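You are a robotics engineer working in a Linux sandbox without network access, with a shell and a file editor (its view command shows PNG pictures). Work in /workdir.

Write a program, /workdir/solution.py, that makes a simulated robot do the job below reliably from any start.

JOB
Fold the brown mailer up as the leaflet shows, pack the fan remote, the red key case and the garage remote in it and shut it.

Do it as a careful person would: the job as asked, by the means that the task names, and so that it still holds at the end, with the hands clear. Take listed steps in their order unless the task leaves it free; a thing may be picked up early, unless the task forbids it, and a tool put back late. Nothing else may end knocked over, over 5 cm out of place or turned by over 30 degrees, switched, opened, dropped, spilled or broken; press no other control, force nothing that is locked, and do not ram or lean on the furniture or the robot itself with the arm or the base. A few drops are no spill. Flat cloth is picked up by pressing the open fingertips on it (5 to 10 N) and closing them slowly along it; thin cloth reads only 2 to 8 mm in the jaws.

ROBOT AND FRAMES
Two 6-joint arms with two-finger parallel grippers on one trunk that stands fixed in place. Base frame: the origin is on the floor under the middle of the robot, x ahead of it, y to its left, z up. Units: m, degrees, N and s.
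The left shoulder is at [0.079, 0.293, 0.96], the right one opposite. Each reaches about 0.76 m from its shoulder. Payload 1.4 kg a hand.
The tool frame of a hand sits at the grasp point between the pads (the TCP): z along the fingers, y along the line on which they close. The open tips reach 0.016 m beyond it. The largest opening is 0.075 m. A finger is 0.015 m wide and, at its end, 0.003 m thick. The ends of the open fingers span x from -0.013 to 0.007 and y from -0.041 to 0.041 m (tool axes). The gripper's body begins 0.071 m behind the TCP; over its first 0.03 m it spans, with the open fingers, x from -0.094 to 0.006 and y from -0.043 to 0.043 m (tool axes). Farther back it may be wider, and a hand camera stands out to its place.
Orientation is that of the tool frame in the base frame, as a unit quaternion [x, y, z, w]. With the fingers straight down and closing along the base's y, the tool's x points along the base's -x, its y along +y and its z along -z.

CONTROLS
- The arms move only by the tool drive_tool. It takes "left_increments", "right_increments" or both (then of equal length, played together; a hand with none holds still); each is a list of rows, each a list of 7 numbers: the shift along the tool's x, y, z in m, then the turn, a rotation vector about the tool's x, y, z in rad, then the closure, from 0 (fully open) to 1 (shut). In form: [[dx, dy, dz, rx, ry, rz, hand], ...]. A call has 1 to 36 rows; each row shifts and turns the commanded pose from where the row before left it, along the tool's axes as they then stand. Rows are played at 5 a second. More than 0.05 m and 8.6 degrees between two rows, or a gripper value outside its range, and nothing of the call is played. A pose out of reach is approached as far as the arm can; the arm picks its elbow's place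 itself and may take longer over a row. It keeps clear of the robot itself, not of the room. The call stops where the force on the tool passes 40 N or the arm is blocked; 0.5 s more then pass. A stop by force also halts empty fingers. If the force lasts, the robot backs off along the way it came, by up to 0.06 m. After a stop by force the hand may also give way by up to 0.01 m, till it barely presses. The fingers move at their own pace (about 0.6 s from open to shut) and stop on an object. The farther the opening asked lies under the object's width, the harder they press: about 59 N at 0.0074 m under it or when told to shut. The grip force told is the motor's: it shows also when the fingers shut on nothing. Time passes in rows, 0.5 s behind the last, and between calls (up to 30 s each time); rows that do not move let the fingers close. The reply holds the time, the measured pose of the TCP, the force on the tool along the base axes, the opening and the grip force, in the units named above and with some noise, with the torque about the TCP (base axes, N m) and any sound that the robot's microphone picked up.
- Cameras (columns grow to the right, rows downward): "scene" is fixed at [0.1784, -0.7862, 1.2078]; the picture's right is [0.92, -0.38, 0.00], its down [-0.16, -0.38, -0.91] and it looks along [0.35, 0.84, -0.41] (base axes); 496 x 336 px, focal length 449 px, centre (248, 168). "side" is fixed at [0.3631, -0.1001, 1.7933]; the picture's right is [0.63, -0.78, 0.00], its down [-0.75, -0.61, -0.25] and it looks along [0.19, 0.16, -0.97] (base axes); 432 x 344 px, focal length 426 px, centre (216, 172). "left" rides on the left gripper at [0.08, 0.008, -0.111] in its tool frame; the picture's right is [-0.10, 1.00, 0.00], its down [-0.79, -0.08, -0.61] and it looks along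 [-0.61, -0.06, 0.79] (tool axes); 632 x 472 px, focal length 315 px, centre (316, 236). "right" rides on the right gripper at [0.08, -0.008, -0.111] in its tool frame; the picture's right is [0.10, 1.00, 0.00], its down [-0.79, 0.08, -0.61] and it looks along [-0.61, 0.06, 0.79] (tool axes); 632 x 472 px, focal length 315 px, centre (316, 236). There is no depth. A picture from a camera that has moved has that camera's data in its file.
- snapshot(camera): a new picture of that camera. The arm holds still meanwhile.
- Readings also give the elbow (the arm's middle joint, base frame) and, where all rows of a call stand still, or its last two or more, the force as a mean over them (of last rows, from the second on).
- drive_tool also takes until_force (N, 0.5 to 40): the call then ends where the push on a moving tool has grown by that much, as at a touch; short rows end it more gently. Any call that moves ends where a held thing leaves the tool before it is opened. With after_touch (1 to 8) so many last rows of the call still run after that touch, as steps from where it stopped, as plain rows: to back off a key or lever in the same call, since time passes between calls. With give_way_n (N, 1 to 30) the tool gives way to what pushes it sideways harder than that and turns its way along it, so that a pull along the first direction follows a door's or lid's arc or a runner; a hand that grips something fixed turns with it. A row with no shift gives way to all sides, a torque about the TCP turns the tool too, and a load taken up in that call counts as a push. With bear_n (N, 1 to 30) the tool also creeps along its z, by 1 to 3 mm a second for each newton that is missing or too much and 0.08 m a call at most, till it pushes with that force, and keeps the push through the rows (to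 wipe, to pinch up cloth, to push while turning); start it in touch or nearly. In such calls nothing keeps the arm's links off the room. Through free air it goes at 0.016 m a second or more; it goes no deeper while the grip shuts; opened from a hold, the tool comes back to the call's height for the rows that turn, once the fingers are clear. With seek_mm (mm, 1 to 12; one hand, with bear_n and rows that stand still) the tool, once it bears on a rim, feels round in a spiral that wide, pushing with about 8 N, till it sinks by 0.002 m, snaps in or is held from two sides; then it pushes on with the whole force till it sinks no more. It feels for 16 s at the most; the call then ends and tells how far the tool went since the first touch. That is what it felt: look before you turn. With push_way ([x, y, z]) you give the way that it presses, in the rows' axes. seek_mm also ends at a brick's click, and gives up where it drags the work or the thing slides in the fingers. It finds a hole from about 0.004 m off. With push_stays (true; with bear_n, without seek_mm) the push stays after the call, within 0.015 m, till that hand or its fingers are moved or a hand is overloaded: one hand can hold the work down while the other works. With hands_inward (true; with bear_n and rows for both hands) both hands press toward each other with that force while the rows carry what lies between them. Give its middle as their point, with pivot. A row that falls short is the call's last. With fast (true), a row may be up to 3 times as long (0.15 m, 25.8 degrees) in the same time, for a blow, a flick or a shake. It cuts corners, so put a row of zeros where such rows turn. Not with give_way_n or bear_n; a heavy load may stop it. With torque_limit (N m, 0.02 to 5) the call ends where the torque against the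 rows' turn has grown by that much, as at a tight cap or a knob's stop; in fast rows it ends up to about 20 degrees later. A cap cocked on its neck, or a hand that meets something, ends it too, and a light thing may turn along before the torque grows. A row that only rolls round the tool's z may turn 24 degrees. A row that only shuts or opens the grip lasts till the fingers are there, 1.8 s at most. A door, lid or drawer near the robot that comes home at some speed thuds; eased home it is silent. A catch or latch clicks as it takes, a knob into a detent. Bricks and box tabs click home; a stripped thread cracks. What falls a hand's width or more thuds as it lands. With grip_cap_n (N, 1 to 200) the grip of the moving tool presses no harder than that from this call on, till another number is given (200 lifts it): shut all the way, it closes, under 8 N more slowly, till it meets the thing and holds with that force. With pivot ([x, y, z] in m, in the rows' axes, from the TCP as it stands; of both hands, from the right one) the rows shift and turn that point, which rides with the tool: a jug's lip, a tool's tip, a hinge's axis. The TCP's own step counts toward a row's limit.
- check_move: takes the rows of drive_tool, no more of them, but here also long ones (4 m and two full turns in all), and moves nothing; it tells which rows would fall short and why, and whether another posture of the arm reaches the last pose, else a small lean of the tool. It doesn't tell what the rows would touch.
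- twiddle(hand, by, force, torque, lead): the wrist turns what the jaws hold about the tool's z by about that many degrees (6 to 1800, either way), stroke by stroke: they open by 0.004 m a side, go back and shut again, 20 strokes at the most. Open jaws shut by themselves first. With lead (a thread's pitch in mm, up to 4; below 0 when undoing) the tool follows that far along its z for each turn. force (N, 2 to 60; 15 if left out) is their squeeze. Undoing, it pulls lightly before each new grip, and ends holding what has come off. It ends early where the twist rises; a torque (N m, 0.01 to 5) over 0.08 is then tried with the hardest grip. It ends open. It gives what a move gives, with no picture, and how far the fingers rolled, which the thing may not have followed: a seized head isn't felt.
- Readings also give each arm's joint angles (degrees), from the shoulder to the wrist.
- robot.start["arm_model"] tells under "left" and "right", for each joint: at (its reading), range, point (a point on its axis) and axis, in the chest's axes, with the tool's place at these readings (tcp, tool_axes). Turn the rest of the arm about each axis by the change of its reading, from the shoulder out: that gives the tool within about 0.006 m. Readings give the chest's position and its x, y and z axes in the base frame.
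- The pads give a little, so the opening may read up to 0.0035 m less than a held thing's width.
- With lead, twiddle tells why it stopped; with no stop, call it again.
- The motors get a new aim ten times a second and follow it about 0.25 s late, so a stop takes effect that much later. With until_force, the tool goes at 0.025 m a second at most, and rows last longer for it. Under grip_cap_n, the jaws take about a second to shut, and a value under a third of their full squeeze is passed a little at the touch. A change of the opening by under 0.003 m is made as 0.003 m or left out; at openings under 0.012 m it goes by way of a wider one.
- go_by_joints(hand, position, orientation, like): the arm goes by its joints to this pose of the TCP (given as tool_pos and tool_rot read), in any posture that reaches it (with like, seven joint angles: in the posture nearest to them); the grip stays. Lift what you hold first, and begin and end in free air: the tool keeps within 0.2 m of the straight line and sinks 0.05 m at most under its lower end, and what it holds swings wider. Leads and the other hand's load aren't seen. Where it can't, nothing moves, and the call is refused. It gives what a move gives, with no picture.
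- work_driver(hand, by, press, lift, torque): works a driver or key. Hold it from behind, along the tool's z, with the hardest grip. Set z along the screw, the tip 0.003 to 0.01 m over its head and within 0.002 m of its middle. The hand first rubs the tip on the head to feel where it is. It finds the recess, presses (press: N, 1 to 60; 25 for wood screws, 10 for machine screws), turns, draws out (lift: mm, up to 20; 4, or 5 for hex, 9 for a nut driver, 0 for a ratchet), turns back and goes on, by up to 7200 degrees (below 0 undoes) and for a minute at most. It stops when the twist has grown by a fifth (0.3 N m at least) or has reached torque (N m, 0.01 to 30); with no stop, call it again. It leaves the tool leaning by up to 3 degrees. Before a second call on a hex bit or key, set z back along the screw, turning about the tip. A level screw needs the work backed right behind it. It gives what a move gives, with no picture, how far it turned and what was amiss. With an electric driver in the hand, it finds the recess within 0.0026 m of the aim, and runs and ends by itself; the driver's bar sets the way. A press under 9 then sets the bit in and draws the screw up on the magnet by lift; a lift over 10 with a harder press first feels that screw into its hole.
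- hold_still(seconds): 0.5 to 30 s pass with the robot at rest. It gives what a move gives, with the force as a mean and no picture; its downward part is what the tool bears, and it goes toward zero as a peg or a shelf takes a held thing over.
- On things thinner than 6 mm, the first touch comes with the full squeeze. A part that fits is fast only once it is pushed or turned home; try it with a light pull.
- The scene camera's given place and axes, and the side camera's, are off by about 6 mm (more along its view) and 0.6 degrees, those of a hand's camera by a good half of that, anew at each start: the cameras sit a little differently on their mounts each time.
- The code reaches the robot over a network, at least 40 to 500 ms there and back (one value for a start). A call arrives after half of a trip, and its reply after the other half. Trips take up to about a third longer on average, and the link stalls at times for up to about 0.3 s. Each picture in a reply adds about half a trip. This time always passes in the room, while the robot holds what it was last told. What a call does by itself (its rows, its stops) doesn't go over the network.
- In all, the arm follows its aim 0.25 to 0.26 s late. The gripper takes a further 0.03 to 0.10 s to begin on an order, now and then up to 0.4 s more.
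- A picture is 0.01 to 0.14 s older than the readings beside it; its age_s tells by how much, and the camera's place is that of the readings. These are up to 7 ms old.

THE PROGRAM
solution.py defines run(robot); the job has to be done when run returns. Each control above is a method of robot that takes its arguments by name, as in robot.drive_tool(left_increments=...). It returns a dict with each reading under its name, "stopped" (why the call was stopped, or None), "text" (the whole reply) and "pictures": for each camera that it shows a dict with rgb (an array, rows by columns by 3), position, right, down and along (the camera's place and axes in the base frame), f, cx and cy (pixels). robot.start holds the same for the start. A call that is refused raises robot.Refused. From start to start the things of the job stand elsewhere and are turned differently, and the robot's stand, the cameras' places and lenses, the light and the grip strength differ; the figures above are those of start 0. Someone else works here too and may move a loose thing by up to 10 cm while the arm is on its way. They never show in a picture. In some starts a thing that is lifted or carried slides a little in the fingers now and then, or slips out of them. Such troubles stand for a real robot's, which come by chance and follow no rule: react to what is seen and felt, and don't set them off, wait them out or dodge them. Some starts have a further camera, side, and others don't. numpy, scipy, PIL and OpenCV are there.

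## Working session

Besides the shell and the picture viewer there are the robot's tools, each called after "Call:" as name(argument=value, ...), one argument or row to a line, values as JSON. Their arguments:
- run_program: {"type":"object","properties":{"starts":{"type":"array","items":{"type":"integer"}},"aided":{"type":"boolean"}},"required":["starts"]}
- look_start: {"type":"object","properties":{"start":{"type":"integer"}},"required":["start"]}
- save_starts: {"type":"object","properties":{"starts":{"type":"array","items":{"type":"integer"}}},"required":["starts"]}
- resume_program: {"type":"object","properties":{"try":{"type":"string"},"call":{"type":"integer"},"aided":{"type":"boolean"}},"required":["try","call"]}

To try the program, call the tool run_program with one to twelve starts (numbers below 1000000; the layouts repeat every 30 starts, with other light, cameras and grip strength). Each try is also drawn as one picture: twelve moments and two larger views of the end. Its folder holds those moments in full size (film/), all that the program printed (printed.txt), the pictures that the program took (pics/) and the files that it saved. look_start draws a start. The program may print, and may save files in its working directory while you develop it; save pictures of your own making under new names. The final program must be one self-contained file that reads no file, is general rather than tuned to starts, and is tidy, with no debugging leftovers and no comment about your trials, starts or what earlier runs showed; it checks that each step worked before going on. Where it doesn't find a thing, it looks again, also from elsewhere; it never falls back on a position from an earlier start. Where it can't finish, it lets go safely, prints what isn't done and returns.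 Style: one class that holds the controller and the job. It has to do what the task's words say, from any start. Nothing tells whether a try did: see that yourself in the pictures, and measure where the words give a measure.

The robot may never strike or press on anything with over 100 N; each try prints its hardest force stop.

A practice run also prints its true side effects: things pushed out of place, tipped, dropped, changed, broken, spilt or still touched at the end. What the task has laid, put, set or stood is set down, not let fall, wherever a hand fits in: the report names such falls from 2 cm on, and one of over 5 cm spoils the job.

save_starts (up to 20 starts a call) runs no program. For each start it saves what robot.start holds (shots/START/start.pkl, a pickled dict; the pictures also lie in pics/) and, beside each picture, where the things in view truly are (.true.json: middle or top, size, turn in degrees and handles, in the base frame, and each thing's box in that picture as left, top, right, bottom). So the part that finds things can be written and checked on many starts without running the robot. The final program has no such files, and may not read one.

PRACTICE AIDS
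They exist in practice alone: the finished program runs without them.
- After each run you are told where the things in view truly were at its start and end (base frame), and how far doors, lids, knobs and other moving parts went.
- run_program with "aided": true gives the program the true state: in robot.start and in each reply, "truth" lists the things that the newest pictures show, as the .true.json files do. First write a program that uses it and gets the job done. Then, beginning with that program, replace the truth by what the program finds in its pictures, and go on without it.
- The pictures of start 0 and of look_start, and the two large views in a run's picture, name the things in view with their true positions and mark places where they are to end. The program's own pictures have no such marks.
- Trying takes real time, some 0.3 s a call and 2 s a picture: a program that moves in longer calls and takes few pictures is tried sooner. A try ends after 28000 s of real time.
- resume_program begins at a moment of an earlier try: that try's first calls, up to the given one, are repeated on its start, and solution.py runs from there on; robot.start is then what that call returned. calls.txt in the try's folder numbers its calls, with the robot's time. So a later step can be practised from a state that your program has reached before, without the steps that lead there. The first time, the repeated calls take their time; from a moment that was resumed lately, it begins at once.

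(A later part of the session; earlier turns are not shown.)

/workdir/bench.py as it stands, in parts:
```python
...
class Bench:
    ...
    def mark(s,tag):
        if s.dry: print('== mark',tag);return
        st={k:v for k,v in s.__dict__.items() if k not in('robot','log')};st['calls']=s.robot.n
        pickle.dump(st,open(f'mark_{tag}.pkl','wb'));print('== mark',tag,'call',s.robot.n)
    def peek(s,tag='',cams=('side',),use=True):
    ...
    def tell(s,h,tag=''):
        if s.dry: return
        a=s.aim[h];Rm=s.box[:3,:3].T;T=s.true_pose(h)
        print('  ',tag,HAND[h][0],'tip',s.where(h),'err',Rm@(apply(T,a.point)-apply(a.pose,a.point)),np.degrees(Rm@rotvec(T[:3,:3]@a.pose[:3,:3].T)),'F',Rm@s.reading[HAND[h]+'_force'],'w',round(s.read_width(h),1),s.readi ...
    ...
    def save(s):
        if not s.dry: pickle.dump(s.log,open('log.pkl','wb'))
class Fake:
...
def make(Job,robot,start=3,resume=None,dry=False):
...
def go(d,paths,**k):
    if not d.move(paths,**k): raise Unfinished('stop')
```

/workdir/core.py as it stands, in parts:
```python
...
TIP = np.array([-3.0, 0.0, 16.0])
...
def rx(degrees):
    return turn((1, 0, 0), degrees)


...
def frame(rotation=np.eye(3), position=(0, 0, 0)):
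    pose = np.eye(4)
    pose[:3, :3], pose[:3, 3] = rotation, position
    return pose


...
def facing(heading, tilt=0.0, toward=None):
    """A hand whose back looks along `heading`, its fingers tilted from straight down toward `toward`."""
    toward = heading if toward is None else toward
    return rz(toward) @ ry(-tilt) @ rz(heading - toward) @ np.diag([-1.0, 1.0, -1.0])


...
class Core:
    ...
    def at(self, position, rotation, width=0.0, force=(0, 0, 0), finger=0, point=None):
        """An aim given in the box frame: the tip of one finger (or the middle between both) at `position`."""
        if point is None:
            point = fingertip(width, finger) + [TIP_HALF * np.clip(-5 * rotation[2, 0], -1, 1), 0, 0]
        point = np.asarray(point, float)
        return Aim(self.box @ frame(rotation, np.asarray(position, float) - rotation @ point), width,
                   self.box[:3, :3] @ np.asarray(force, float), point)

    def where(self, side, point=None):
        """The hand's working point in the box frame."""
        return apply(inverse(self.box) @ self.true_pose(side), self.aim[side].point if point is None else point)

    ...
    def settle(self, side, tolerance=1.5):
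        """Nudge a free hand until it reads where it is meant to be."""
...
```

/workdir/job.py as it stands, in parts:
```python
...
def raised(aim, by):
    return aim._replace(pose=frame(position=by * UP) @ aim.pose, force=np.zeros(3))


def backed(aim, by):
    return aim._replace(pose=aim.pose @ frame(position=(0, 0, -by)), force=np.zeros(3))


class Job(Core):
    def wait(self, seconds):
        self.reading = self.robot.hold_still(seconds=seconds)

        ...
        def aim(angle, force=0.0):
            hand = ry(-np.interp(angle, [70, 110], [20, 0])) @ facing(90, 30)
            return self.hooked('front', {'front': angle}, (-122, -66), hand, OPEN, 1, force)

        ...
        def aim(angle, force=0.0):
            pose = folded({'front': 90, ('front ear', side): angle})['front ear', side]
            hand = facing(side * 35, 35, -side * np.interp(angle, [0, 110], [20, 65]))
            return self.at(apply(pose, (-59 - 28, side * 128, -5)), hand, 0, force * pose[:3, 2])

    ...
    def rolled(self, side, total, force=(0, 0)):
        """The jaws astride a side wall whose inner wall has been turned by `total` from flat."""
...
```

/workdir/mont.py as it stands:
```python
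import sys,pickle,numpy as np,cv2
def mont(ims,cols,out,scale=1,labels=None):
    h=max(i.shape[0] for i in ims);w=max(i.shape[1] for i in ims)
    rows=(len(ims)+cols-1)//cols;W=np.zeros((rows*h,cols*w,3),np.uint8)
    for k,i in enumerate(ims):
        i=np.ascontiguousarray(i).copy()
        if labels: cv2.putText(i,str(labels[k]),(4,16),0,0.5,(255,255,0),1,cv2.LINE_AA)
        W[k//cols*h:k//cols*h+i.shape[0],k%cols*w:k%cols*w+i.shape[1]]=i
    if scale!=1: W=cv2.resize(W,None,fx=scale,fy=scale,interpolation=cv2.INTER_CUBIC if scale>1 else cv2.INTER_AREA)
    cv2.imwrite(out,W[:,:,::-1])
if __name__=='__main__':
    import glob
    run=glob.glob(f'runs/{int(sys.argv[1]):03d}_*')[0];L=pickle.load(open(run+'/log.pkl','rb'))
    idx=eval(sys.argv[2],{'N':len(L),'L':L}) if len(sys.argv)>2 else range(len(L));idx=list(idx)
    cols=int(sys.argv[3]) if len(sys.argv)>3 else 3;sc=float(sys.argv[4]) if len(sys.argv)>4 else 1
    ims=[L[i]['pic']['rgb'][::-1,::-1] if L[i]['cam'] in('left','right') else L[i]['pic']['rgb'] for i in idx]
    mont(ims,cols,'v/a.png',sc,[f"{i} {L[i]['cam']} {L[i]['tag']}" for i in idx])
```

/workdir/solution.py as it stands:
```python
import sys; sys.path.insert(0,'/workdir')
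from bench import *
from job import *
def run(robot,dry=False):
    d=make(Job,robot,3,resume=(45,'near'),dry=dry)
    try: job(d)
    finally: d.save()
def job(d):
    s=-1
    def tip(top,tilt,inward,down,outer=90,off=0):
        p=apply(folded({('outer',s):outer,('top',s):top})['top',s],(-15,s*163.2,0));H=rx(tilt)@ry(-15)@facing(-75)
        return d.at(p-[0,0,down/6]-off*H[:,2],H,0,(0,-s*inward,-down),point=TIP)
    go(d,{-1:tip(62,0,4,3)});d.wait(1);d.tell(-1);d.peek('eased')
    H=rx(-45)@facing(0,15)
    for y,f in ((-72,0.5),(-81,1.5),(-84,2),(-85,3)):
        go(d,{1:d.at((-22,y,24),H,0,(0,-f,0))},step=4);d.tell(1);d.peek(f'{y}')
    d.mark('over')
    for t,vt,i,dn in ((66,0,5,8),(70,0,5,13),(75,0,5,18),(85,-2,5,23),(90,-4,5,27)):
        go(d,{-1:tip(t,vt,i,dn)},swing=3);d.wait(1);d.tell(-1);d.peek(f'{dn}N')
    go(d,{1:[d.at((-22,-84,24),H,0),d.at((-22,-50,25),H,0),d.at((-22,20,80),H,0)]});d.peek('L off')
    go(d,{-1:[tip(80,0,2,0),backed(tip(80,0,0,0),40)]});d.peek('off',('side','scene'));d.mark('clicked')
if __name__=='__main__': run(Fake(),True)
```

View /workdir/v/a.png

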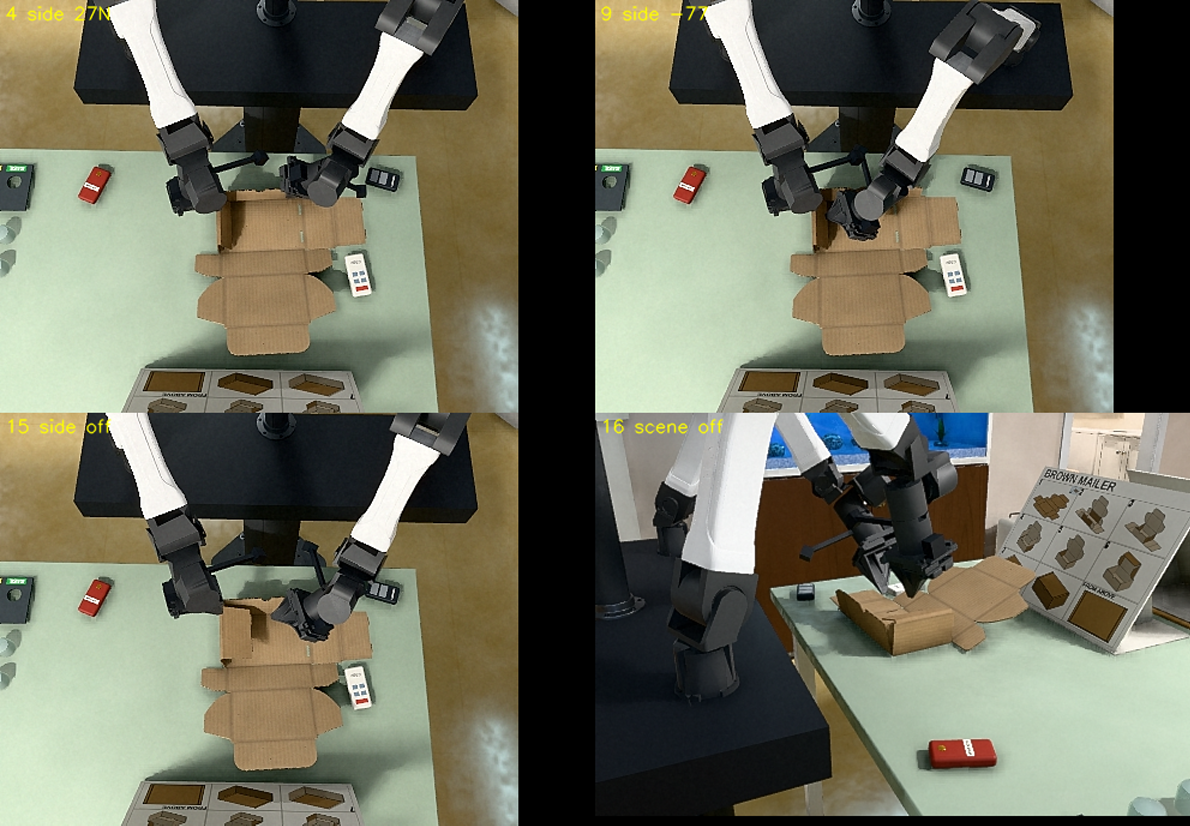

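```bash
cd /workdir && for r in 33 35 39 41; do echo "=== $r"; sed -n '5p;8,$p' runs/0${r}_start3/solution.py | grep -v __main__ | cut -c1-230; grep -E "^\s+\[|STOP|!" runs/0${r}_start3/printed.txt | cut -c1-90 | sed 's/|.*//' ; done
```

```text
=== 33
    d=make(Job,robot,3,resume=(32,'rolled'),dry=dry)
def job(d):
    k=d.rolled(-1,270,(0,3))._replace(width=0)
    d.move({-1:[k]*3},grip_cap_n=25);d.wait(6);d.tell(-1);d.peek('hard')
    d.move({-1:[d.rolled(-1,c,(1,1)) for c in np.linspace(270,180,10)]},step=6,swing=4);d.peek('180')
    for a,b in ((180,210),(210,235),(235,255),(255,270)):
        d.move({-1:[d.rolled(-1,c,(1,2)) for c in np.linspace(a,b,4)]},step=6,swing=4);d.peek(f'{b}')
    d.move({1:d.at((-59,47,6),facing(-90,38),0,(0,0,-8))},swing=3);d.peek('L lean')
    def drag(out,down,w=16,lean=-9): return d.at((0,-83.5,16),rx(lean)@facing(0,25),w,(0,-out,-down),1)
    d.move({-1:[drag(2,0)]*3},grip_cap_n=10);d.tell(-1);d.peek('lean')
    for out,down in ((5,6),(8,12),(11,18),(14,24)):
        d.move({-1:[drag(out,down,8)]*3});d.tell(-1);d.peek(f'{out} {down}')
    d.move({-1:[drag(0,0,8),drag(0,0,40),drag(0,0,60),drag(0,0,60),drag(0,0,60)]});d.withdraw(-1);d.note('free',True)
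  [0] hard t 373.4 FW88 BW24 RFE90 RBE3 RO90 RT57 RI122 
  [1] 180 t 377.8 FW88 BW24 RFE88 RBE3 RO78 RT34 RI83 
  [2] 210 t 380.4 FW88 BW24 RFE89 RBE3 RO84 RT37 RI95 
  [3] 235 t 382.4 FW88 BW24 RFE89 RBE3 RO88 RT41 RI107 
  [4] 255 t 384.3 FW88 BW24 RFE90 RBE3 RO90 RT45 RI122 
  [5] 270 t 386.3 FW88 BW24 RFE90 RBE3 RO90 RT54 RI124 
  STOP 213 stopped in row 1 (right hand): the held thing left the tool; the commanded pose
  [6] L lean t 387.9 FW88 BW24 RFE90 RBE3 RO90 RT57 RI122 
  [7] lean t 389.9 FW88 BW24 RFE90 RBE3 RO90 RT53 RI122 
  STOP 217 stopped in row 2 (right hand): the held thing left the tool; the commanded pose
  ! 217 right hand out of reach, approached as far as the arm can: row 1 (row 1: the arm w
  [8] 5 6 t 391.5 FW88 BW24 RFE90 RBE3 RO90 RT55 RI121 
  ! 219 right hand out of reach, approached as far as the arm can: row 1 (row 1: the arm w
  [9] 8 12 t 392.9 FW88 BW24 RFE90 RBE3 RO90 RT57 RI121 
  ! 221 right hand out of reach, approached as far as the arm can: row 1 (row 1: the arm w
  [10] 11 18 t 394.2 FW88 BW24 RFE90 RBE3 RO90 RT58 RI121 
  ! 223 right hand out of reach, approached as far as the arm can: row 1 (row 1: the arm w
  [11] 14 24 t 395.6 FW88 BW24 RFE90 RBE3 RO90 RT58 RI121 
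  ! 225 right hand out of reach, approached as far as the arm can: row 1 (row 1: the arm w
=== 35
    d=make(Job,robot,3,resume=(32,'rolled'),dry=dry)
def go(d,paths,**k):
    for _ in range(3):
        if d.move(paths,**k): return
        if 'left the tool' not in (d.reading['stopped'] or ''): raise Unfinished('stop')
        paths={h:[p[-1]]*2 if isinstance(p,list) else [p]*2 for h,p in paths.items()}
def job(d):
    k=d.rolled(-1,270,(0,3))._replace(width=0)
    go(d,{-1:[k]*3},grip_cap_n=25);d.peek('hard')
    d.tell(1);go(d,{1:[raised(d.aim[1],2)]*2});d.tell(1);a=d.aim[1];go(d,{1:[a._replace(width=30)]*6});d.peek('L open');d.wait(5);d.peek('5s');d.tell(1)
    go(d,{-1:[k]*3},grip_cap_n=8);d.tell(-1);d.peek('8N');d.wait(5);d.peek('5s')
    go(d,{1:[d.at((-59,33,12),facing(-90,22),70)]*3})
    go(d,{-1:[k._replace(width=13)]*6});d.tell(-1);d.peek('13mm');d.wait(3);d.peek('3s',('side','scene','right'))
    go(d,{1:[d.at((-59,33,10),facing(-90,22),w) for w in (40,20,0,0,0)]},grip_cap_n=25);d.peek('regrip')
    go(d,{-1:[k]*5},grip_cap_n=10);d.tell(-1);d.peek('10N')
    a=d.aim[1];go(d,{1:[a._replace(width=40)]*6})
    go(d,{1:[d.at((-62,60,110),facing(-90,22),40)]});d.peek('L away')
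    H=facing(0,38,-90)
    go(d,{1:[d.at((20,20,130),facing(-40,30,-90),0),d.at((42,-80,100),H,0),d.at((42,-87,78),H,0)]});d.settle(1);d.tell(1);d.peek('over',('side','scene','left'));d.mark('over')
    go(d,{1:d.at((42,-87,69),H,0)},step=4)
    for f in (5,10,15,20,25,30,35):
        go(d,{1:d.at((42,-87,68),H,0,(0,0,-f))});d.wait(2);d.tell(1);d.peek(f'{f}N')
    d.peek('pressed',('scene','left'))
    go(d,{1:[d.at((42,-87,69),H,0),d.at((42,-60,110),H,0)]});d.peek('off')
    go(d,{-1:[k._replace(width=50)]*8});d.peek('R open',('side','scene'))
  [0] hard t 366.6 FW88 BW24 RFE90 RBE3 RO90 RT56 RI123 
  [1] L open t 371.0 FW88 BW24 RFE90 RBE3 RO90 RT57 RI122 
  [2] 5s t 377.2 FW88 BW24 RFE90 RBE3 RO90 RT58 RI122 
  [3] 8N t 378.9 FW88 BW24 RFE90 RBE3 RO90 RT58 RI122 
  [4] 5s t 385.1 FW88 BW24 RFE90 RBE3 RO90 RT58 RI122 
  [5] 13mm t 389.3 FW83 BW24 RFE90 RBE3 RO90 RT55 RI121 
  [8] 3s t 393.4 FW83 BW24 RFE90 RBE3 RO90 RT54 RI121 
  ! 218 left hand out of reach, approached as far as the arm can: row 1 (row 1: the arm wo
=== 39
    d=make(Job,robot,3,resume=(32,'rolled'),dry=dry)
def job(d):
    s=-1
    k=d.rolled(-1,270,(0,3))._replace(width=0)
    go(d,{-1:[k]*3},grip_cap_n=25);d.wait(4);d.peek('hard')
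    go(d,{-1:[raised(d.aim[-1],0)._replace(width=20)]*5})
    go(d,{-1:[d.rolled(-1,c) for c in (240,180,120)]+[backed(d.rolled(-1,120),60)]});d.peek('free');d.mark('free')
    def tip(outer,top,tilt,F=0,a=0,off=0):
        p=apply(folded({('outer',s):outer,('top',s):top})['top',s],(12,s*163.2,0));H=facing(90,tilt)
        return d.at(p-off*H[:,2],H,40,(0,-s*F*np.sin(np.radians(a)),-F*np.cos(np.radians(a))),point=TIP)
    go(d,{-1:[tip(45,29,65,off=40),tip(45,29,65,off=8)]},grip_cap_n=200)
    go(d,{-1:[tip(50,29,65,1,60),tip(70,29,55,2,70),tip(90,29,45,4,70)]},step=5,swing=3);d.tell(-1);d.peek('on',('side','scene'));d.mark('on')
    try:
      for f,a,t in ((6,50,33),(10,40,38),(15,35,45),(20,30,55),(25,25,65),(30,22,75),(35,20,85)):
        go(d,{-1:tip(90,t,max(20,70-t),f,a,-f/6)});d.wait(2);d.tell(-1);d.peek(f'{f}N')
    except Unfinished: pass
    d.wait(3);d.peek('pressed',('side','scene'))
    go(d,{-1:[tip(90,45,30,4,70),tip(50,45,50,off=15)]});d.peek('off');d.mark('creased')
  [0] hard t 371.4 FW88 BW24 RFE90 RBE3 RO90 RT57 RI122 
  [1] free t 376.9 FW88 BW24 RFE85 RBE3 RO52 RT31 RI75 
  [3] on t 385.1 FW88 BW24 RFE90 RBE3 RO90 RT33 RI75 
  [4] 6N t 389.8 FW88 BW24 RFE90 RBE3 RO90 RT39 RI75 
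  [5] 10N t 394.2 FW88 BW24 RFE90 RBE3 RO90 RT48 RI75 
  [6] 15N t 398.5 FW88 BW24 RFE91 RBE3 RO91 RT57 RI75 
  ! 219 right hand out of reach, approached as far as the arm can: row 2 (row 2: the arm w
  [8] pressed t 403.8 FW88 BW24 RFE94 RBE3 RO91 RT60 RI75 
  [9] off t 406.6 FW88 BW24 RFE87 RBE3 RO65 RT34 RI75 
=== 41
    d=make(Job,robot,3,resume=(40,'creased'),dry=dry)
def job(d):
    s=-1
    def tip(outer,top,tilt,F=0,a=0,off=0,pitch=0,yaw=14):
        p=apply(folded({('outer',s):outer,('top',s):top})['top',s],(32,s*162.2,0));H=ry(-pitch)@rz(-yaw)@facing(90,tilt)
        return d.at(p-off*H[:,2],H,70,(0,-s*F*np.sin(np.radians(a)),-F*np.cos(np.radians(a))),point=fingertip(70,-1))
    go(d,{-1:[tip(45,50,50,off=40,yaw=0),tip(45,50,50,off=8,yaw=0)]},grip_cap_n=200)
    go(d,{-1:[tip(50,50,50,1,60,yaw=0),tip(70,50,40,2,70,yaw=5),tip(90,50,25,5,50,yaw=12)]},step=5,swing=3);d.tell(-1);d.peek('on')
    try:
      for f,a,t,vt,p,y in ((10,30,60,10,3,14),(12,25,65,0,10,14),(14,20,70,-3,20,14),(14,20,70,-3,22,10),(16,20,75,-3,22,7),(19,15,80,-3,22,6),(22,12,85,-3,22,5),(25,10,90,-3,22,5)):
        go(d,{-1:tip(90,t,vt,f,a,-f/6,p,y)},swing=3);d.wait(1);d.tell(-1);d.peek(f'{f}N')
    except Unfinished: pass
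    d.wait(3);d.peek('pressed',('side','scene','right'))
    go(d,{-1:[tip(90,80,-3,2,70,0,20,12),tip(90,80,-3,0,70,60,20,12)]});d.peek('off',('side','scene'));d.mark('forked')
  [0] on t 431.6 FW90 RFE90 RBE3 RO90 RT50 RI67 
  [1] 10N t 435.6 FW90 RFE109 RBE3 RO91 RT50 RI67 
  [2] 12N t 439.3 FW90 RFE110 RBE3 RO91 RT61 RI63 
  [3] 14N t 443.1 FW90 RFE110 RBE3 RO91 RT65 RI58 
  [4] 14N t 446.4 FW90 RFE110 RBE3 RO91 RT65 RI58 
  [5] 16N t 449.8 FW90 RFE110 RBE3 RO91 RT65 RI58 
  [6] 19N t 453.1 FW90 RFE109 RBE3 RO91 RT65 RI58 
  [7] 22N t 456.5 FW90 RFE109 RBE3 RO91 RT66 RI58 
  ! 261 right hand out of reach, approached as far as the arm can: row 1 (row 1: the arm w
  [10] pressed t 461.6 FW90 BW24 RFE109 RBE3 RO91 RT66 RI58 
  STOP 266 stopped in row 2 (right hand): the force on the tool passed its limit at 43 N (
  ! 266 right hand out of reach, approached as far as the arm can: row 2 (row 2: the arm w
```

```bash
cd /workdir && python3 - <<'E'
import cv2,numpy as np,pickle,glob
from mont import mont
a=cv2.imread('shots/3/pics/000_right.png')[...,::-1];a=(255*(a/255.)**0.55).astype('uint8')
b=cv2.imread('start0/pics/000_scene.png')[...,::-1];b=cv2.imread('shots/0/pics/000_scene.png')[0:130,30:230,::-1];b=cv2.resize((255*(b/255.)**0.55).astype('uint8'),None,fx=3.2,fy=3.2,interpolation=cv2.INTER_CUBIC)
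mont([a,b],2,'v/a.png')
E
```

```text
(no output)
```

View /workdir/v/a.png

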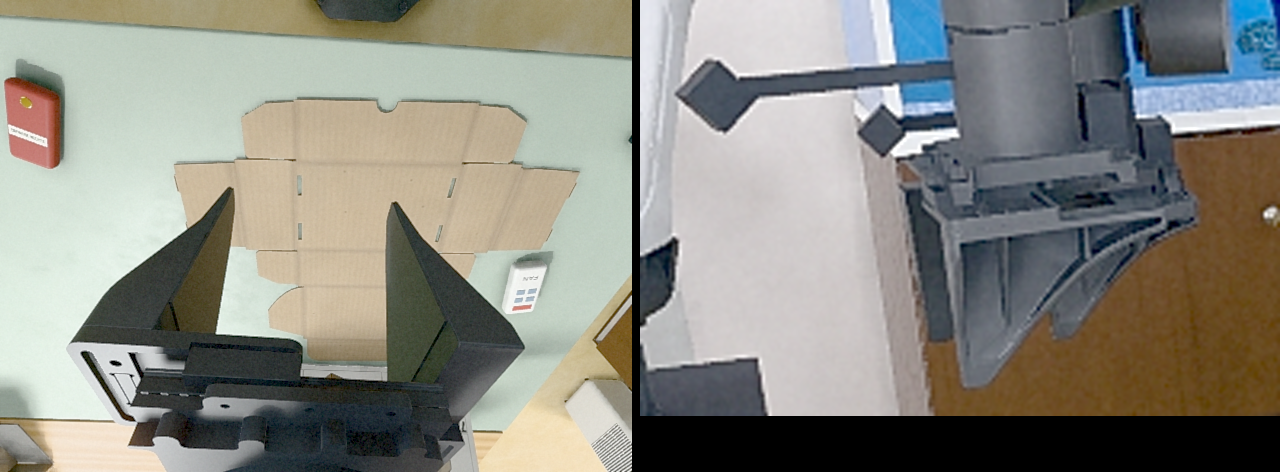

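```bash
cd /workdir && cat > solution.py <<'E'
import sys; sys.path.insert(0,'/workdir')
from bench import *
from job import *
def run(robot,dry=False):
    d=make(Job,robot,3,resume=(40,'on'),dry=dry)
    try: job(d)
    finally: d.save()
def job(d):
    s=-1
    go(d,{-1:[backed(d.aim[-1],80),d.at((0,-170,130),rx(30)@facing(0,25),40),backed(d.rolled(-1,120),50)]},grip_cap_n=200);d.peek('free')
    go(d,{-1:[d.rolled(-1,c,(0.5,0.5)) for c in np.linspace(120,180,5)]},step=8,swing=5);d.peek('180')
    go(d,{-1:[d.rolled(-1,c,(1,1)) for c in np.linspace(180,265,8)]},step=8,swing=5);d.peek('265');d.tell(-1)
    RAIL=np.array([2,0,-73.])
    def rail(z,w,down=0,tilt=50):
        H=facing(0,tilt);a=d.at((30,-89.5,z),H,w,point=TIP)
        return a._replace(point=RAIL,force=np.array([0,0,-down]))
    go(d,{-1:[rail(30,15,0,35),rail(28,15)]},step=6,swing=4);d.settle(-1);d.peek('tilted',('side','scene'));d.tell(-1)
    go(d,{-1:[rail(28,0)]*6},grip_cap_n=5);d.peek('shut');d.tell(-1);d.mark('shut')
    for z,f in ((22,2),(18,5),(16,10),(14,15),(12,20),(10,25),(9,30)):
        go(d,{-1:rail(z,0,f)},step=4);d.wait(1);d.tell(-1);print('   tip',d.where(-1,TIP));d.peek(f'{z} {f}N')
        if not d.dry and d.angles['top',-1]>86: break
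    d.peek('pressed',('scene','right'));d.mark('pressed')
    go(d,{-1:[rail(24,0)]*2});d.peek('eased')
    go(d,{-1:[rail(24,40)]*6+[backed(rail(24,40),70)]});d.wait(3);d.peek('off',('side','scene'));d.mark('off')
if __name__=='__main__': run(Fake(),True)
E
python3 solution.py | grep -E "HANDS|UNREACH|LIMIT|PLATF|TABLE|Err" | cut -c1-200
```

```text
(no output)
```

Call:
run_program(
  starts=[3],
  aided=true,
)

```text
start 3: the program crashed; ended at 2 s after 1 calls; force stops 0; side effects: none; picture: runs/047_start3/film.png
truly, at the start (base frame, m): brown mailer middle [0.422, -0.046, 0.741], turned -88.0 degrees; fan remote middle [0.529, 0.18, 0.748], turned -78.0 degrees; brown mailer inside top [0.426, -0.046, 0.743], turned -88.0 degrees; red key case middle [0.342, -0.4, 0.748], turned 69.0 degrees; garage remote middle [0.316, 0.246, 0.748], turned 164.0 degrees; brown mailer right front ear middle [0.337, -0.165, 0.741], turned to -0.0 degrees (shut 90.0, open 0.0); brown mailer front wall middle [0.332, -0.049, 0.741], turned to 0.0 degrees (shut 90.0, open 0.0); brown mailer left front ear middle [0.328, 0.067, 0.741], turned to -0.0 degrees (shut 90.0, open 0.0); brown mailer right outer wall middle [0.427, -0.171, 0.741], turned to -0.0 degrees (shut 90.0, open 0.0); brown mailer right wall top middle [0.428, -0.206, 0.741], turned to 0.0 degrees (shut 90.0, open 0.0); brown mailer left wall top middle [0.416, 0.114, 0.741], turned to 0.0 degrees (shut 90.0, open 0.0); brown mailer left outer wall middle [0.417, 0.079, 0.741], turned to -0.0 degrees (shut 90.0, open 0.0); brown mailer left inner wall middle [0.415, 0.148, 0.741], turned to 0.0 degrees (shut 90.0, open 0.0); brown mailer right inner wall middle [0.429, -0.24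, 0.741], turned to 0.0 degrees (shut 90.0, open 0.0); brown mailer right back ear middle [0.515, -0.159, 0.741], turned to 0.0 degrees (shut 90.0, open 0.0); brown mailer back wall middle [0.513, -0.042, 0.741], turned to -0.0 degrees (shut 90.0, open 0.0)
truly, at the end (base frame, m): brown mailer middle [0.422, -0.046, 0.741], turned -88.0 degrees; fan remote middle [0.529, 0.18, 0.748], turned -78.0 degrees; brown mailer inside top [0.426, -0.046, 0.743], turned -88.0 degrees; red key case middle [0.342, -0.4, 0.748], turned 69.0 degrees; garage remote middle [0.316, 0.246, 0.748], turned 164.0 degrees; brown mailer left front ear middle [0.328, 0.067, 0.741], turned to -0.0 degrees (shut 90.0, open 0.0); brown mailer left wall top middle [0.416, 0.114, 0.741], turned to 0.0 degrees (shut 90.0, open 0.0); brown mailer left outer wall middle [0.417, 0.079, 0.741], turned to -0.0 degrees (shut 90.0, open 0.0); brown mailer left inner wall middle [0.415, 0.148, 0.741], turned to 0.0 degrees (shut 90.0, open 0.0); brown mailer right front ear middle [0.337, -0.165, 0.741], turned to -0.0 degrees (shut 90.0, open 0.0); brown mailer front wall middle [0.332, -0.049, 0.741], turned to 0.0 degrees (shut 90.0, open 0.0); brown mailer right outer wall middle [0.427, -0.171, 0.741], turned to -0.0 degrees (shut 90.0, open 0.0); brown mailer left back ear middle [0.507, 0.074, 0.741], turned to 0.0 degrees (shut 90.0, open 0.0); brown mailer right wall top middle [0.428, -0.206, 0.741], turned to 0.0 degrees (shut 90.0, open 0.0); brown mailer right inner wall middle [0.429, -0.24, 0.741], turned to 0.0 degrees (shut 90.0, open 0.0); brown mailer back wall middle [0.513, -0.042, 0.741], turned to -0.0 degrees (shut 90.0, open 0.0)
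truly, parts that move: brown mailer right front ear turns from 90 (shut) to 0 (open) degrees: -0 at the start, -0 to -0 on the way, -0 at the end; brown mailer front wall turns from 90 (shut) to 0 (open) degrees: 0 at the start, 0 to 0 on the way, 0 at the end; brown mailer left front ear turns from 90 (shut) to 0 (open) degrees: -0 at the start, -0 to -0 on the way, -0 at the end; brown mailer right outer wall turns from 90 (shut) to 0 (open) degrees: -0 at the start, -0 to -0 on the way, -0 at the end; brown mailer right wall top turns from 90 (shut) to 0 (open) degrees: 0 at the start, 0 to 0 on the way, 0 at the end; brown mailer left wall top turns from 90 (shut) to 0 (open) degrees: 0 at the start, 0 to 0 on the way, 0 at the end; brown mailer left outer wall turns from 90 (shut) to 0 (open) degrees: -0 at the start, -0 to -0 on the way, -0 at the end; brown mailer left inner wall turns from 90 (shut) to 0 (open) degrees: 0 at the start, 0 to 0 on the way, 0 at the end
  ! 214 right hand out of reach, approached as far as the arm can: row 4 (row 4: joint 4 at its end (1 is at the shoulder); short by 0.026 m and 1.0 degrees)
Traceback (most recent call last):
  File "solution.py", line 6, in run
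    try: job(d)
         ~~~^^^
  File "solution.py", line 10, in job
    go(d,{-1:[backed(d.aim[-1],80),d.at((0,-170,130),rx(30)@facing(0,25),40),backed(d.rolled(-1,120),50)]},grip_cap_n=200);d.peek('free')
    ~~^^^^^^^^^^^^^^^^^^^^^^^^^^^^^^^^^^^^^^^^^^^^^^^^^^^^^^^^^^^^^^^^^^^^^^^^^^^^^^^^^^^^^^^^^^^^^^^^^^^^^^^^^^^^^^^^^^^^
  File "/workdir/bench.py", line 138, in go
    if not d.move(paths,**k): raise Unfinished('stop')
                              ^^^^^^^^^^^^^^^^^^^^^^^^
core.Unfinished: stop
```

Call:
resume_program(
  try="040_start3",
  call=213,
  aided=true,
)

```text
start 3: the program ran to its end; ended at 454 s after 43 calls; force stops 0; side effects: parcel front is still touched; parcel right inner is still touched; picture: runs/048_start3/film.png
truly, at the start (base frame, m): brown mailer middle [0.422, -0.046, 0.741], turned -88.0 degrees; fan remote middle [0.529, 0.18, 0.748], turned -78.0 degrees; brown mailer inside top [0.426, -0.046, 0.743], turned -88.0 degrees; red key case middle [0.342, -0.4, 0.748], turned 69.0 degrees; garage remote middle [0.316, 0.246, 0.748], turned 164.0 degrees; brown mailer right front ear middle [0.337, -0.165, 0.741], turned to -0.0 degrees (shut 90.0, open 0.0); brown mailer front wall middle [0.332, -0.049, 0.741], turned to 0.0 degrees (shut 90.0, open 0.0); brown mailer left front ear middle [0.328, 0.067, 0.741], turned to -0.0 degrees (shut 90.0, open 0.0); brown mailer right outer wall middle [0.427, -0.171, 0.741], turned to -0.0 degrees (shut 90.0, open 0.0); brown mailer right wall top middle [0.428, -0.206, 0.741], turned to 0.0 degrees (shut 90.0, open 0.0); brown mailer left wall top middle [0.416, 0.114, 0.741], turned to 0.0 degrees (shut 90.0, open 0.0); brown mailer left outer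 wall middle [0.417, 0.079, 0.741], turned to -0.0 degrees (shut 90.0, open 0.0); brown mailer left inner wall middle [0.415, 0.148, 0.741], turned to 0.0 degrees (shut 90.0, open 0.0); brown mailer right inner wall middle [0.429, -0.24, 0.741], turned to 0.0 degrees (shut 90.0, open 0.0); brown mailer right back ear middle [0.515, -0.159, 0.741], turned to 0.0 degrees (shut 90.0, open 0.0); brown mailer back wall middle [0.513, -0.042, 0.741], turned to -0.0 degrees (shut 90.0, open 0.0)
truly, at the end (base frame, m): brown mailer middle [0.428, -0.02, 0.741], turned -87.0 degrees; fan remote middle [0.533, 0.185, 0.748], turned -83.0 degrees; brown mailer inside top [0.432, -0.02, 0.743], turned -87.0 degrees; red key case middle [0.342, -0.4, 0.748], turned 69.0 degrees; garage remote middle [0.316, 0.246, 0.748], turned 164.0 degrees; brown mailer right inner wall middle [0.434, -0.122, 0.802], turned to 86.7 degrees (shut 90.0, open 0.0); brown mailer left front ear middle [0.363, 0.093, 0.772], turned to 0.2 degrees (shut 90.0, open 0.0); brown mailer right wall top middle [0.435, -0.152, 0.795], turned to 33.4 degrees (shut 90.0, open 0.0); brown mailer right front ear middle [0.4, -0.113, 0.772], turned to 86.7 degrees (shut 90.0, open 0.0); brown mailer right outer wall middle [0.434, -0.133, 0.766], turned to 51.9 degrees (shut 90.0, open 0.0); brown mailer front wall middle [0.369, -0.023, 0.773], turned to 89.8 degrees (shut 90.0, open 0.0); brown mailer left outer wall middle [0.422, 0.105, 0.742], turned to 0.0 degrees (shut 90.0, open 0.0); brown mailer left wall top middle [0.42, 0.14, 0.742], turned to -0.0 degrees (shut 90.0, open 0.0); brown mailer right back ear middle [0.52, -0.131, 0.755], turned to 3.4 degrees (shut 90.0, open 0.0); brown mailer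 back wall middle [0.516, -0.015, 0.754], turned to 24.2 degrees (shut 90.0, open 0.0); brown mailer left inner wall middle [0.418, 0.174, 0.742], turned to -0.0 degrees (shut 90.0, open 0.0)
truly, parts that move: brown mailer right front ear turns from 90 (shut) to 0 (open) degrees: -0 at the start, -0 to 100.4 on the way, 86.7 at the end; brown mailer front wall turns from 90 (shut) to 0 (open) degrees: 0 at the start, 0 to 90.1 on the way, 89.8 at the end; brown mailer left front ear turns from 90 (shut) to 0 (open) degrees: -0 at the start, -0 to 0.2 on the way, 0.2 at the end; brown mailer right outer wall turns from 90 (shut) to 0 (open) degrees: -0 at the start, -0 to 90.5 on the way, 51.9 at the end; brown mailer right wall top turns from 90 (shut) to 0 (open) degrees: 0 at the start, 0 to 40.4 on the way, 33.4 at the end; brown mailer left wall top turns from 90 (shut) to 0 (open) degrees: 0 at the start, 0 to 0 on the way, -0 at the end; brown mailer left outer wall turns from 90 (shut) to 0 (open) degrees: -0 at the start, -0 to -0 on the way, 0 at the end; brown mailer left inner wall turns from 90 (shut) to 0 (open) degrees: 0 at the start, 0 to 0 on the way, -0 at the end
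W90 BW24 RFE96 RBE3 RO58 RT37 RI82 | ([0.429, -0.02, 0.741], 6.0, 0)
  [2] 265 t 409.1 FW90 BW24 RFE100 RBE3 RO60 RT37 RI82 | ([0.433, -0.016, 0.741], 7.0, 0)
    r tip [  9.8 -75.4  63.9] err [15.7  7.8 40.3] [ 1.  -3.8  0.3] F [-12.4  -4.8  22.5] w 13.3 1.0
  [4] tilted t 415.8 FW88 BW24 RFE86 RBE3 RO59 RT36 RI82 | ([0.451, -0.006, 0.742], 10.0, 0)
    r tip [-47.5 -86.1 102.7] err [17.9  7.9 21.3] [ 2.4 -6.1 -0.5] F [ 0.8 -0.3 21.2] w 13.3 0.1
  [5] shut t 419.4 FW87 BW24 RFE86 RBE3 RO58 RT35 RI84 | ([0.45, -0.007, 0.741], 10.0, 0)
    r tip [-13.7 -82.7 111.8] err [26.6  5.9 30.4] [ 2.4 -8.1 -1.3] F [-2.6 -0.3  6.7] w 0.0 0.3
== mark shut call 227
    r tip [-13.9 -82.4 108.5] err [27.5  7.1 33.2] [ 2.9 -9.1 -1.1] F [-2.1  0.1 10.1] w 0.0 0.0
   tip [ 65.  -81.5  67.1]
  [6] 22 2N t 422.7 FW87 BW24 RFE86 RBE3 RO58 RT35 RI84 | ([0.45, -0.007, 0.741], 10.0, 0)
    r tip [-13.  -81.6 105.2] err [28.4  7.9 33.8] [ 3.1 -9.6 -0.8] F [-3.1  0.2 13.5] w 0.0 0.0
   tip [ 66.3 -80.2  64.5]
  [7] 18 5N t 425.9 FW87 BW25 RFE87 RBE3 RO58 RT34 RI85 | ([0.449, -0.007, 0.741], 10.0, 0)
    r tip [-14.4 -79.  102. ] err [27.  10.5 32.6] [ 3.3 -9.9 -0.6] F [-3.2 -1.1 17.8] w 0.0 0.1
   tip [ 65.1 -77.1  61.8]
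  [8] 16 10N t 429.2 FW87 BW25 RFE88 RBE3 RO58 RT33 RI85 | ([0.449, -0.007, 0.742], 10.0, 0)
    r tip [-14.9 -77.9 100.1] err [26.5 11.6 32.7] [  3.3 -10.   -0.7] F [-5.1 -0.7 22. ] w 0.0 0.0
   tip [ 64.7 -76.1  59.9]
  [9] 14 15N t 432.6 FW87 BW25 RFE92 RBE3 RO59 RT32 RI87 | ([0.449, -0.007, 0.742], 10.0, 0)
    r tip [-18.2 -79.1  92.8] err [23.2 10.4 27.4] [ 3.  -9.5 -0.8] F [-4.9 -0.2 23.7] w 0.0 0.0
   tip [ 61.  -77.7  52. ]
  [10] 12 20N t 435.9 FW87 BW25 RFE94 RBE3 RO60 RT32 RI87 | ([0.449, -0.007, 0.742], 10.0, 0)
    r tip [-18.7 -77.8  91. ] err [22.7 11.7 27.7] [ 3.1 -9.2 -0.6] F [-6.  -1.1 27.7] w 0.0 0.2
   tip [ 60.3 -76.1  49.9]
  [11] 10 25N t 439.3 FW87 BW25 RFE97 RBE3 RO60 RT31 RI88 | ([0.45, -0.007, 0.742], 10.0, 0)
    r tip [-17.8 -77.   88.7] err [23.6 12.5 26.4] [ 2.7 -8.9 -0.3] F [-8.2 -0.3 30.8] w 0.0 0.0
   tip [ 61.  -75.1  47.2]
  [12] 9 30N t 442.6 FW87 BW24 RFE99 RBE3 RO61 RT30 RI88 | ([0.45, -0.007, 0.742], 10.0, 0)
  [14] pressed t 442.6 FW87 BW24 RFE99 RBE3 RO61 RT30 RI88 | ([0.45, -0.007, 0.742], 10.0, 0)
== mark pressed call 250
  [15] eased t 446.8 FW87 BW25 RFE92 RBE3 RO60 RT30 RI88 | ([0.448, -0.008, 0.741], 9.0, 0)
  [17] off t 453.6 FW90 BW24 RFE87 RBE3 RO52 RT33 RI87 | ([0.428, -0.02, 0.741], 3.0, 0)
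== mark off call 256
```

```bash
cd /workdir && sed -n '8,$p' runs/032_start3/solution.py | cut -c1-220; grep -E "^\s+\[|STOP|!|tip" runs/032_start3/printed.txt | cut -c1-120 | sed 's/|.*//' | tail -22; head -5 runs/048_start3/printed.txt; sed -n '8,$p' runs/043_start3/solution.py | cut -c1-220;grep -E "^\s+\[|STOP|!" runs/043_start3/printed.txt | cut -c1-120 | sed 's/|.*//' | tail -12
```

```text
def job(d):
    d.raise_side(-1)
    if d.dry: d.angles.update({('outer',-1):55,('top',-1):10})
    d.look('side');d.mark('side2')
    if d.angles['outer',-1]<35: return
    k=d.rolled(-1,120)
    d.move({-1:[k._replace(pose=frame(position=(0,-70,20))@k.pose),k._replace(pose=frame(position=(0,-60,0))@k.pose),k]},grip_cap_n=15)
    d.note('120',True)
    for a,b in ((120,180),(180,225),(225,270)):
        d.move({-1:[d.rolled(-1,c,(2,3)) for c in np.linspace(a,b,7)]},step=6,swing=4);d.tell(-1);d.note(f'{b}',True)
    k=d.rolled(-1,270,(0,3))._replace(width=0)
    d.move({-1:[k]*4});d.tell(-1);d.note('shut',True);d.mark('rolled')
    d.move({-1:[k._replace(force=np.array([0,0,-15.]))]*3});d.tell(-1);d.note('press',True)
    d.move({-1:[k._replace(width=60)]*5});d.withdraw(-1);d.note('free',True)
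if __name__=='__main__': run(Fake(),True)
  [6] side t 348.7 FW87 BW24 RFE84 RBE3 RO50 RT1 RI25 
    r tip [ -2.3 -46.2  68.9] err [-2.3  0.3 -3.6] [-0.3  0.7  0.2] F [ 0.2 -0.3  0.5] w 52.9 0.7
    r tip [ -1.4 -53.8  39.2] err [-1.4  1.3 -0.6] [0.3 0.6 0.2] F [-2.  -3.3  3.6] w 38.9 0.6
    r tip [ -1.1 -76.   26.2] err [-1.1  7.3  3.4] [1.  0.2 0.5] F [-0.5 -1.2  5.6] w 21.8 9.8
    r tip [ -0.6 -81.6  24.9] err [-0.6  1.7  2.1] [-0.3  0.5  0.2] F [-0.8  0.   6.6] w 14.4 8.9
    r tip [ -2.7 -84.2  20.3] err [-2.7 -0.9 -2.5] [-0.7  1.1  0.1] F [-0.3  0.3 14.4] w 8.9 9.4
  [0] free t 401.3 FW90 RFE87 RBE3 RO51 RT31 RI75 | ([0.425, -0.025, 0.741], 4.0, 0)
  [1] 180 t 405.5 FW90 BW24 RFE96 RBE3 RO58 RT37 RI82 | ([0.429, -0.02, 0.741], 6.0, 0)
  [2] 265 t 409.1 FW90 BW24 RFE100 RBE3 RO60 RT37 RI82 | ([0.433, -0.016, 0.741], 7.0, 0)
    r tip [  9.8 -75.4  63.9] err [15.7  7.8 40.3] [ 1.  -3.8  0.3] F [-12.4  -4.8  22.5] w 13.3 1.0
  [4] tilted t 415.8 FW88 BW24 RFE86 RBE3 RO59 RT36 RI82 | ([0.451, -0.006, 0.742], 10.0, 0)
def job(d):
    s=-1
    k=d.rolled(-1,200)._replace(width=62)
    far=k._replace(pose=frame(position=(0,-55,45))@k.pose)
    go(d,{-1:[raised(d.aim[-1],30),raised(far,30),far]+[d.at((0,-y,z),rx(l)@facing(0,25),62,(0,f,0),-1) for y,z,l,f in ((140,35,50,0),(126,35,50,1),(108,38,45,2),(94.7,38,40,3),(94.7,32,30,3))]},grip_cap_n=12);d.peek('18
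    if not d.dry and d.angles['outer',-1]<86: return
    go(d,{-1:[d.rolled(-1,c,(1,2)) for c in np.linspace(200,265,6)]},step=8,swing=5);d.tell(-1);d.peek('265')
    def sq(lean,down,out=0,z=22): return d.at((0,-84.5,z),rx(lean)@facing(0,25),0,(0,-out,-down),1)
    go(d,{-1:[sq(0,2)]*4});d.tell(-1);d.peek('shut');d.mark('shut')
    try:
      for lean,down,out in ((0,10,0),(-4,12,2),(-8,15,4),(-12,20,6),(-16,25,8)):
        go(d,{-1:[sq(lean,down,out,22-down/5)]*2},swing=2);d.wait(1);d.tell(-1);d.peek(f'{lean} {down}')
      d.mark('leant')
      for cap in (20,30):
        go(d,{-1:[sq(-16,25,8,17)._replace(width=5)]*2+[sq(-16,25,8,17)]*2},grip_cap_n=cap);d.wait(1);d.tell(-1);d.peek(f'cap {cap}')
    except Unfinished: pass
    go(d,{-1:[sq(0,0)]*2});go(d,{-1:[sq(0,0)._replace(width=60)]*7});d.peek('free',('side','scene'))
if __name__=='__main__': run(Fake(),True)
  [0] 180 t 431.2 FW90 BW24 RFE90 RBE3 RO90 RT48 RI69 
  [1] 265 t 434.8 FW90 BW24 RFE90 RBE3 RO89 RT62 RI103 
  [2] shut t 436.8 FW90 BW24 RFE90 RBE3 RO90 RT67 RI105 
  [3] 0 10 t 440.6 FW90 BW24 RFE90 RBE3 RO90 RT67 RI106 
  [4] -4 12 t 444.3 FW90 BW24 RFE90 RBE3 RO90 RT67 RI106 
  [5] -8 15 t 448.4 FW90 BW24 RFE92 RBE3 RO90 RT67 RI106 
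  [6] -12 20 t 452.1 FW90 BW24 RFE92 RBE3 RO90 RT67 RI106 
  [7] -16 25 t 455.6 FW90 BW24 RFE92 RBE3 RO90 RT68 RI107 
  [8] cap 20 t 459.4 FW90 BW24 RFE90 RBE3 RO90 RT69 RI111 
  [9] cap 30 t 463.1 FW90 BW24 RFE90 RBE3 RO90 RT69 RI111 
  [11] free t 468.9 FW90 BW24 RFE89 RBE3 RO86 RT58 RI83 
```

```bash
cd /workdir && python3 - <<'E'
s=open('solution.py').read()
a=s.index("    go(d,{-1:[backed(d.aim[-1],80)");b=s.index("    RAIL=")
new='''    k=d.rolled(-1,200)._replace(width=62)
    far=k._replace(pose=frame(position=(0,-55,45))@k.pose)
    go(d,{-1:[backed(d.aim[-1],80),d.at((0,-170,130),rx(30)@facing(0,25),40),raised(far,30),far]+[d.at((0,-y,z),rx(l)@facing(0,25),62,(0,f,0),-1) for y,z,l,f in ((140,35,50,0),(126,35,50,1),(108,38,45,2),(94.7,38,40,3),(94.7,32,30,3))]},grip_cap_n=12);d.peek('180')
    if not d.dry and d.angles['outer',-1]<86: return
    go(d,{-1:[d.rolled(-1,c,(1,2)) for c in np.linspace(200,265,6)]},step=8,swing=5);d.tell(-1);d.peek('265')
    if not d.dry and d.angles['inner',-1]<100: return
    d.mark('rolled')
'''
open('solution.py','w').write(s[:a]+new+s[b:])
E
python3 solution.py | grep -E "HANDS|UNREACH|LIMIT|PLATF|TABLE|Err" | cut -c1-200
```

```text
(no output)
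```

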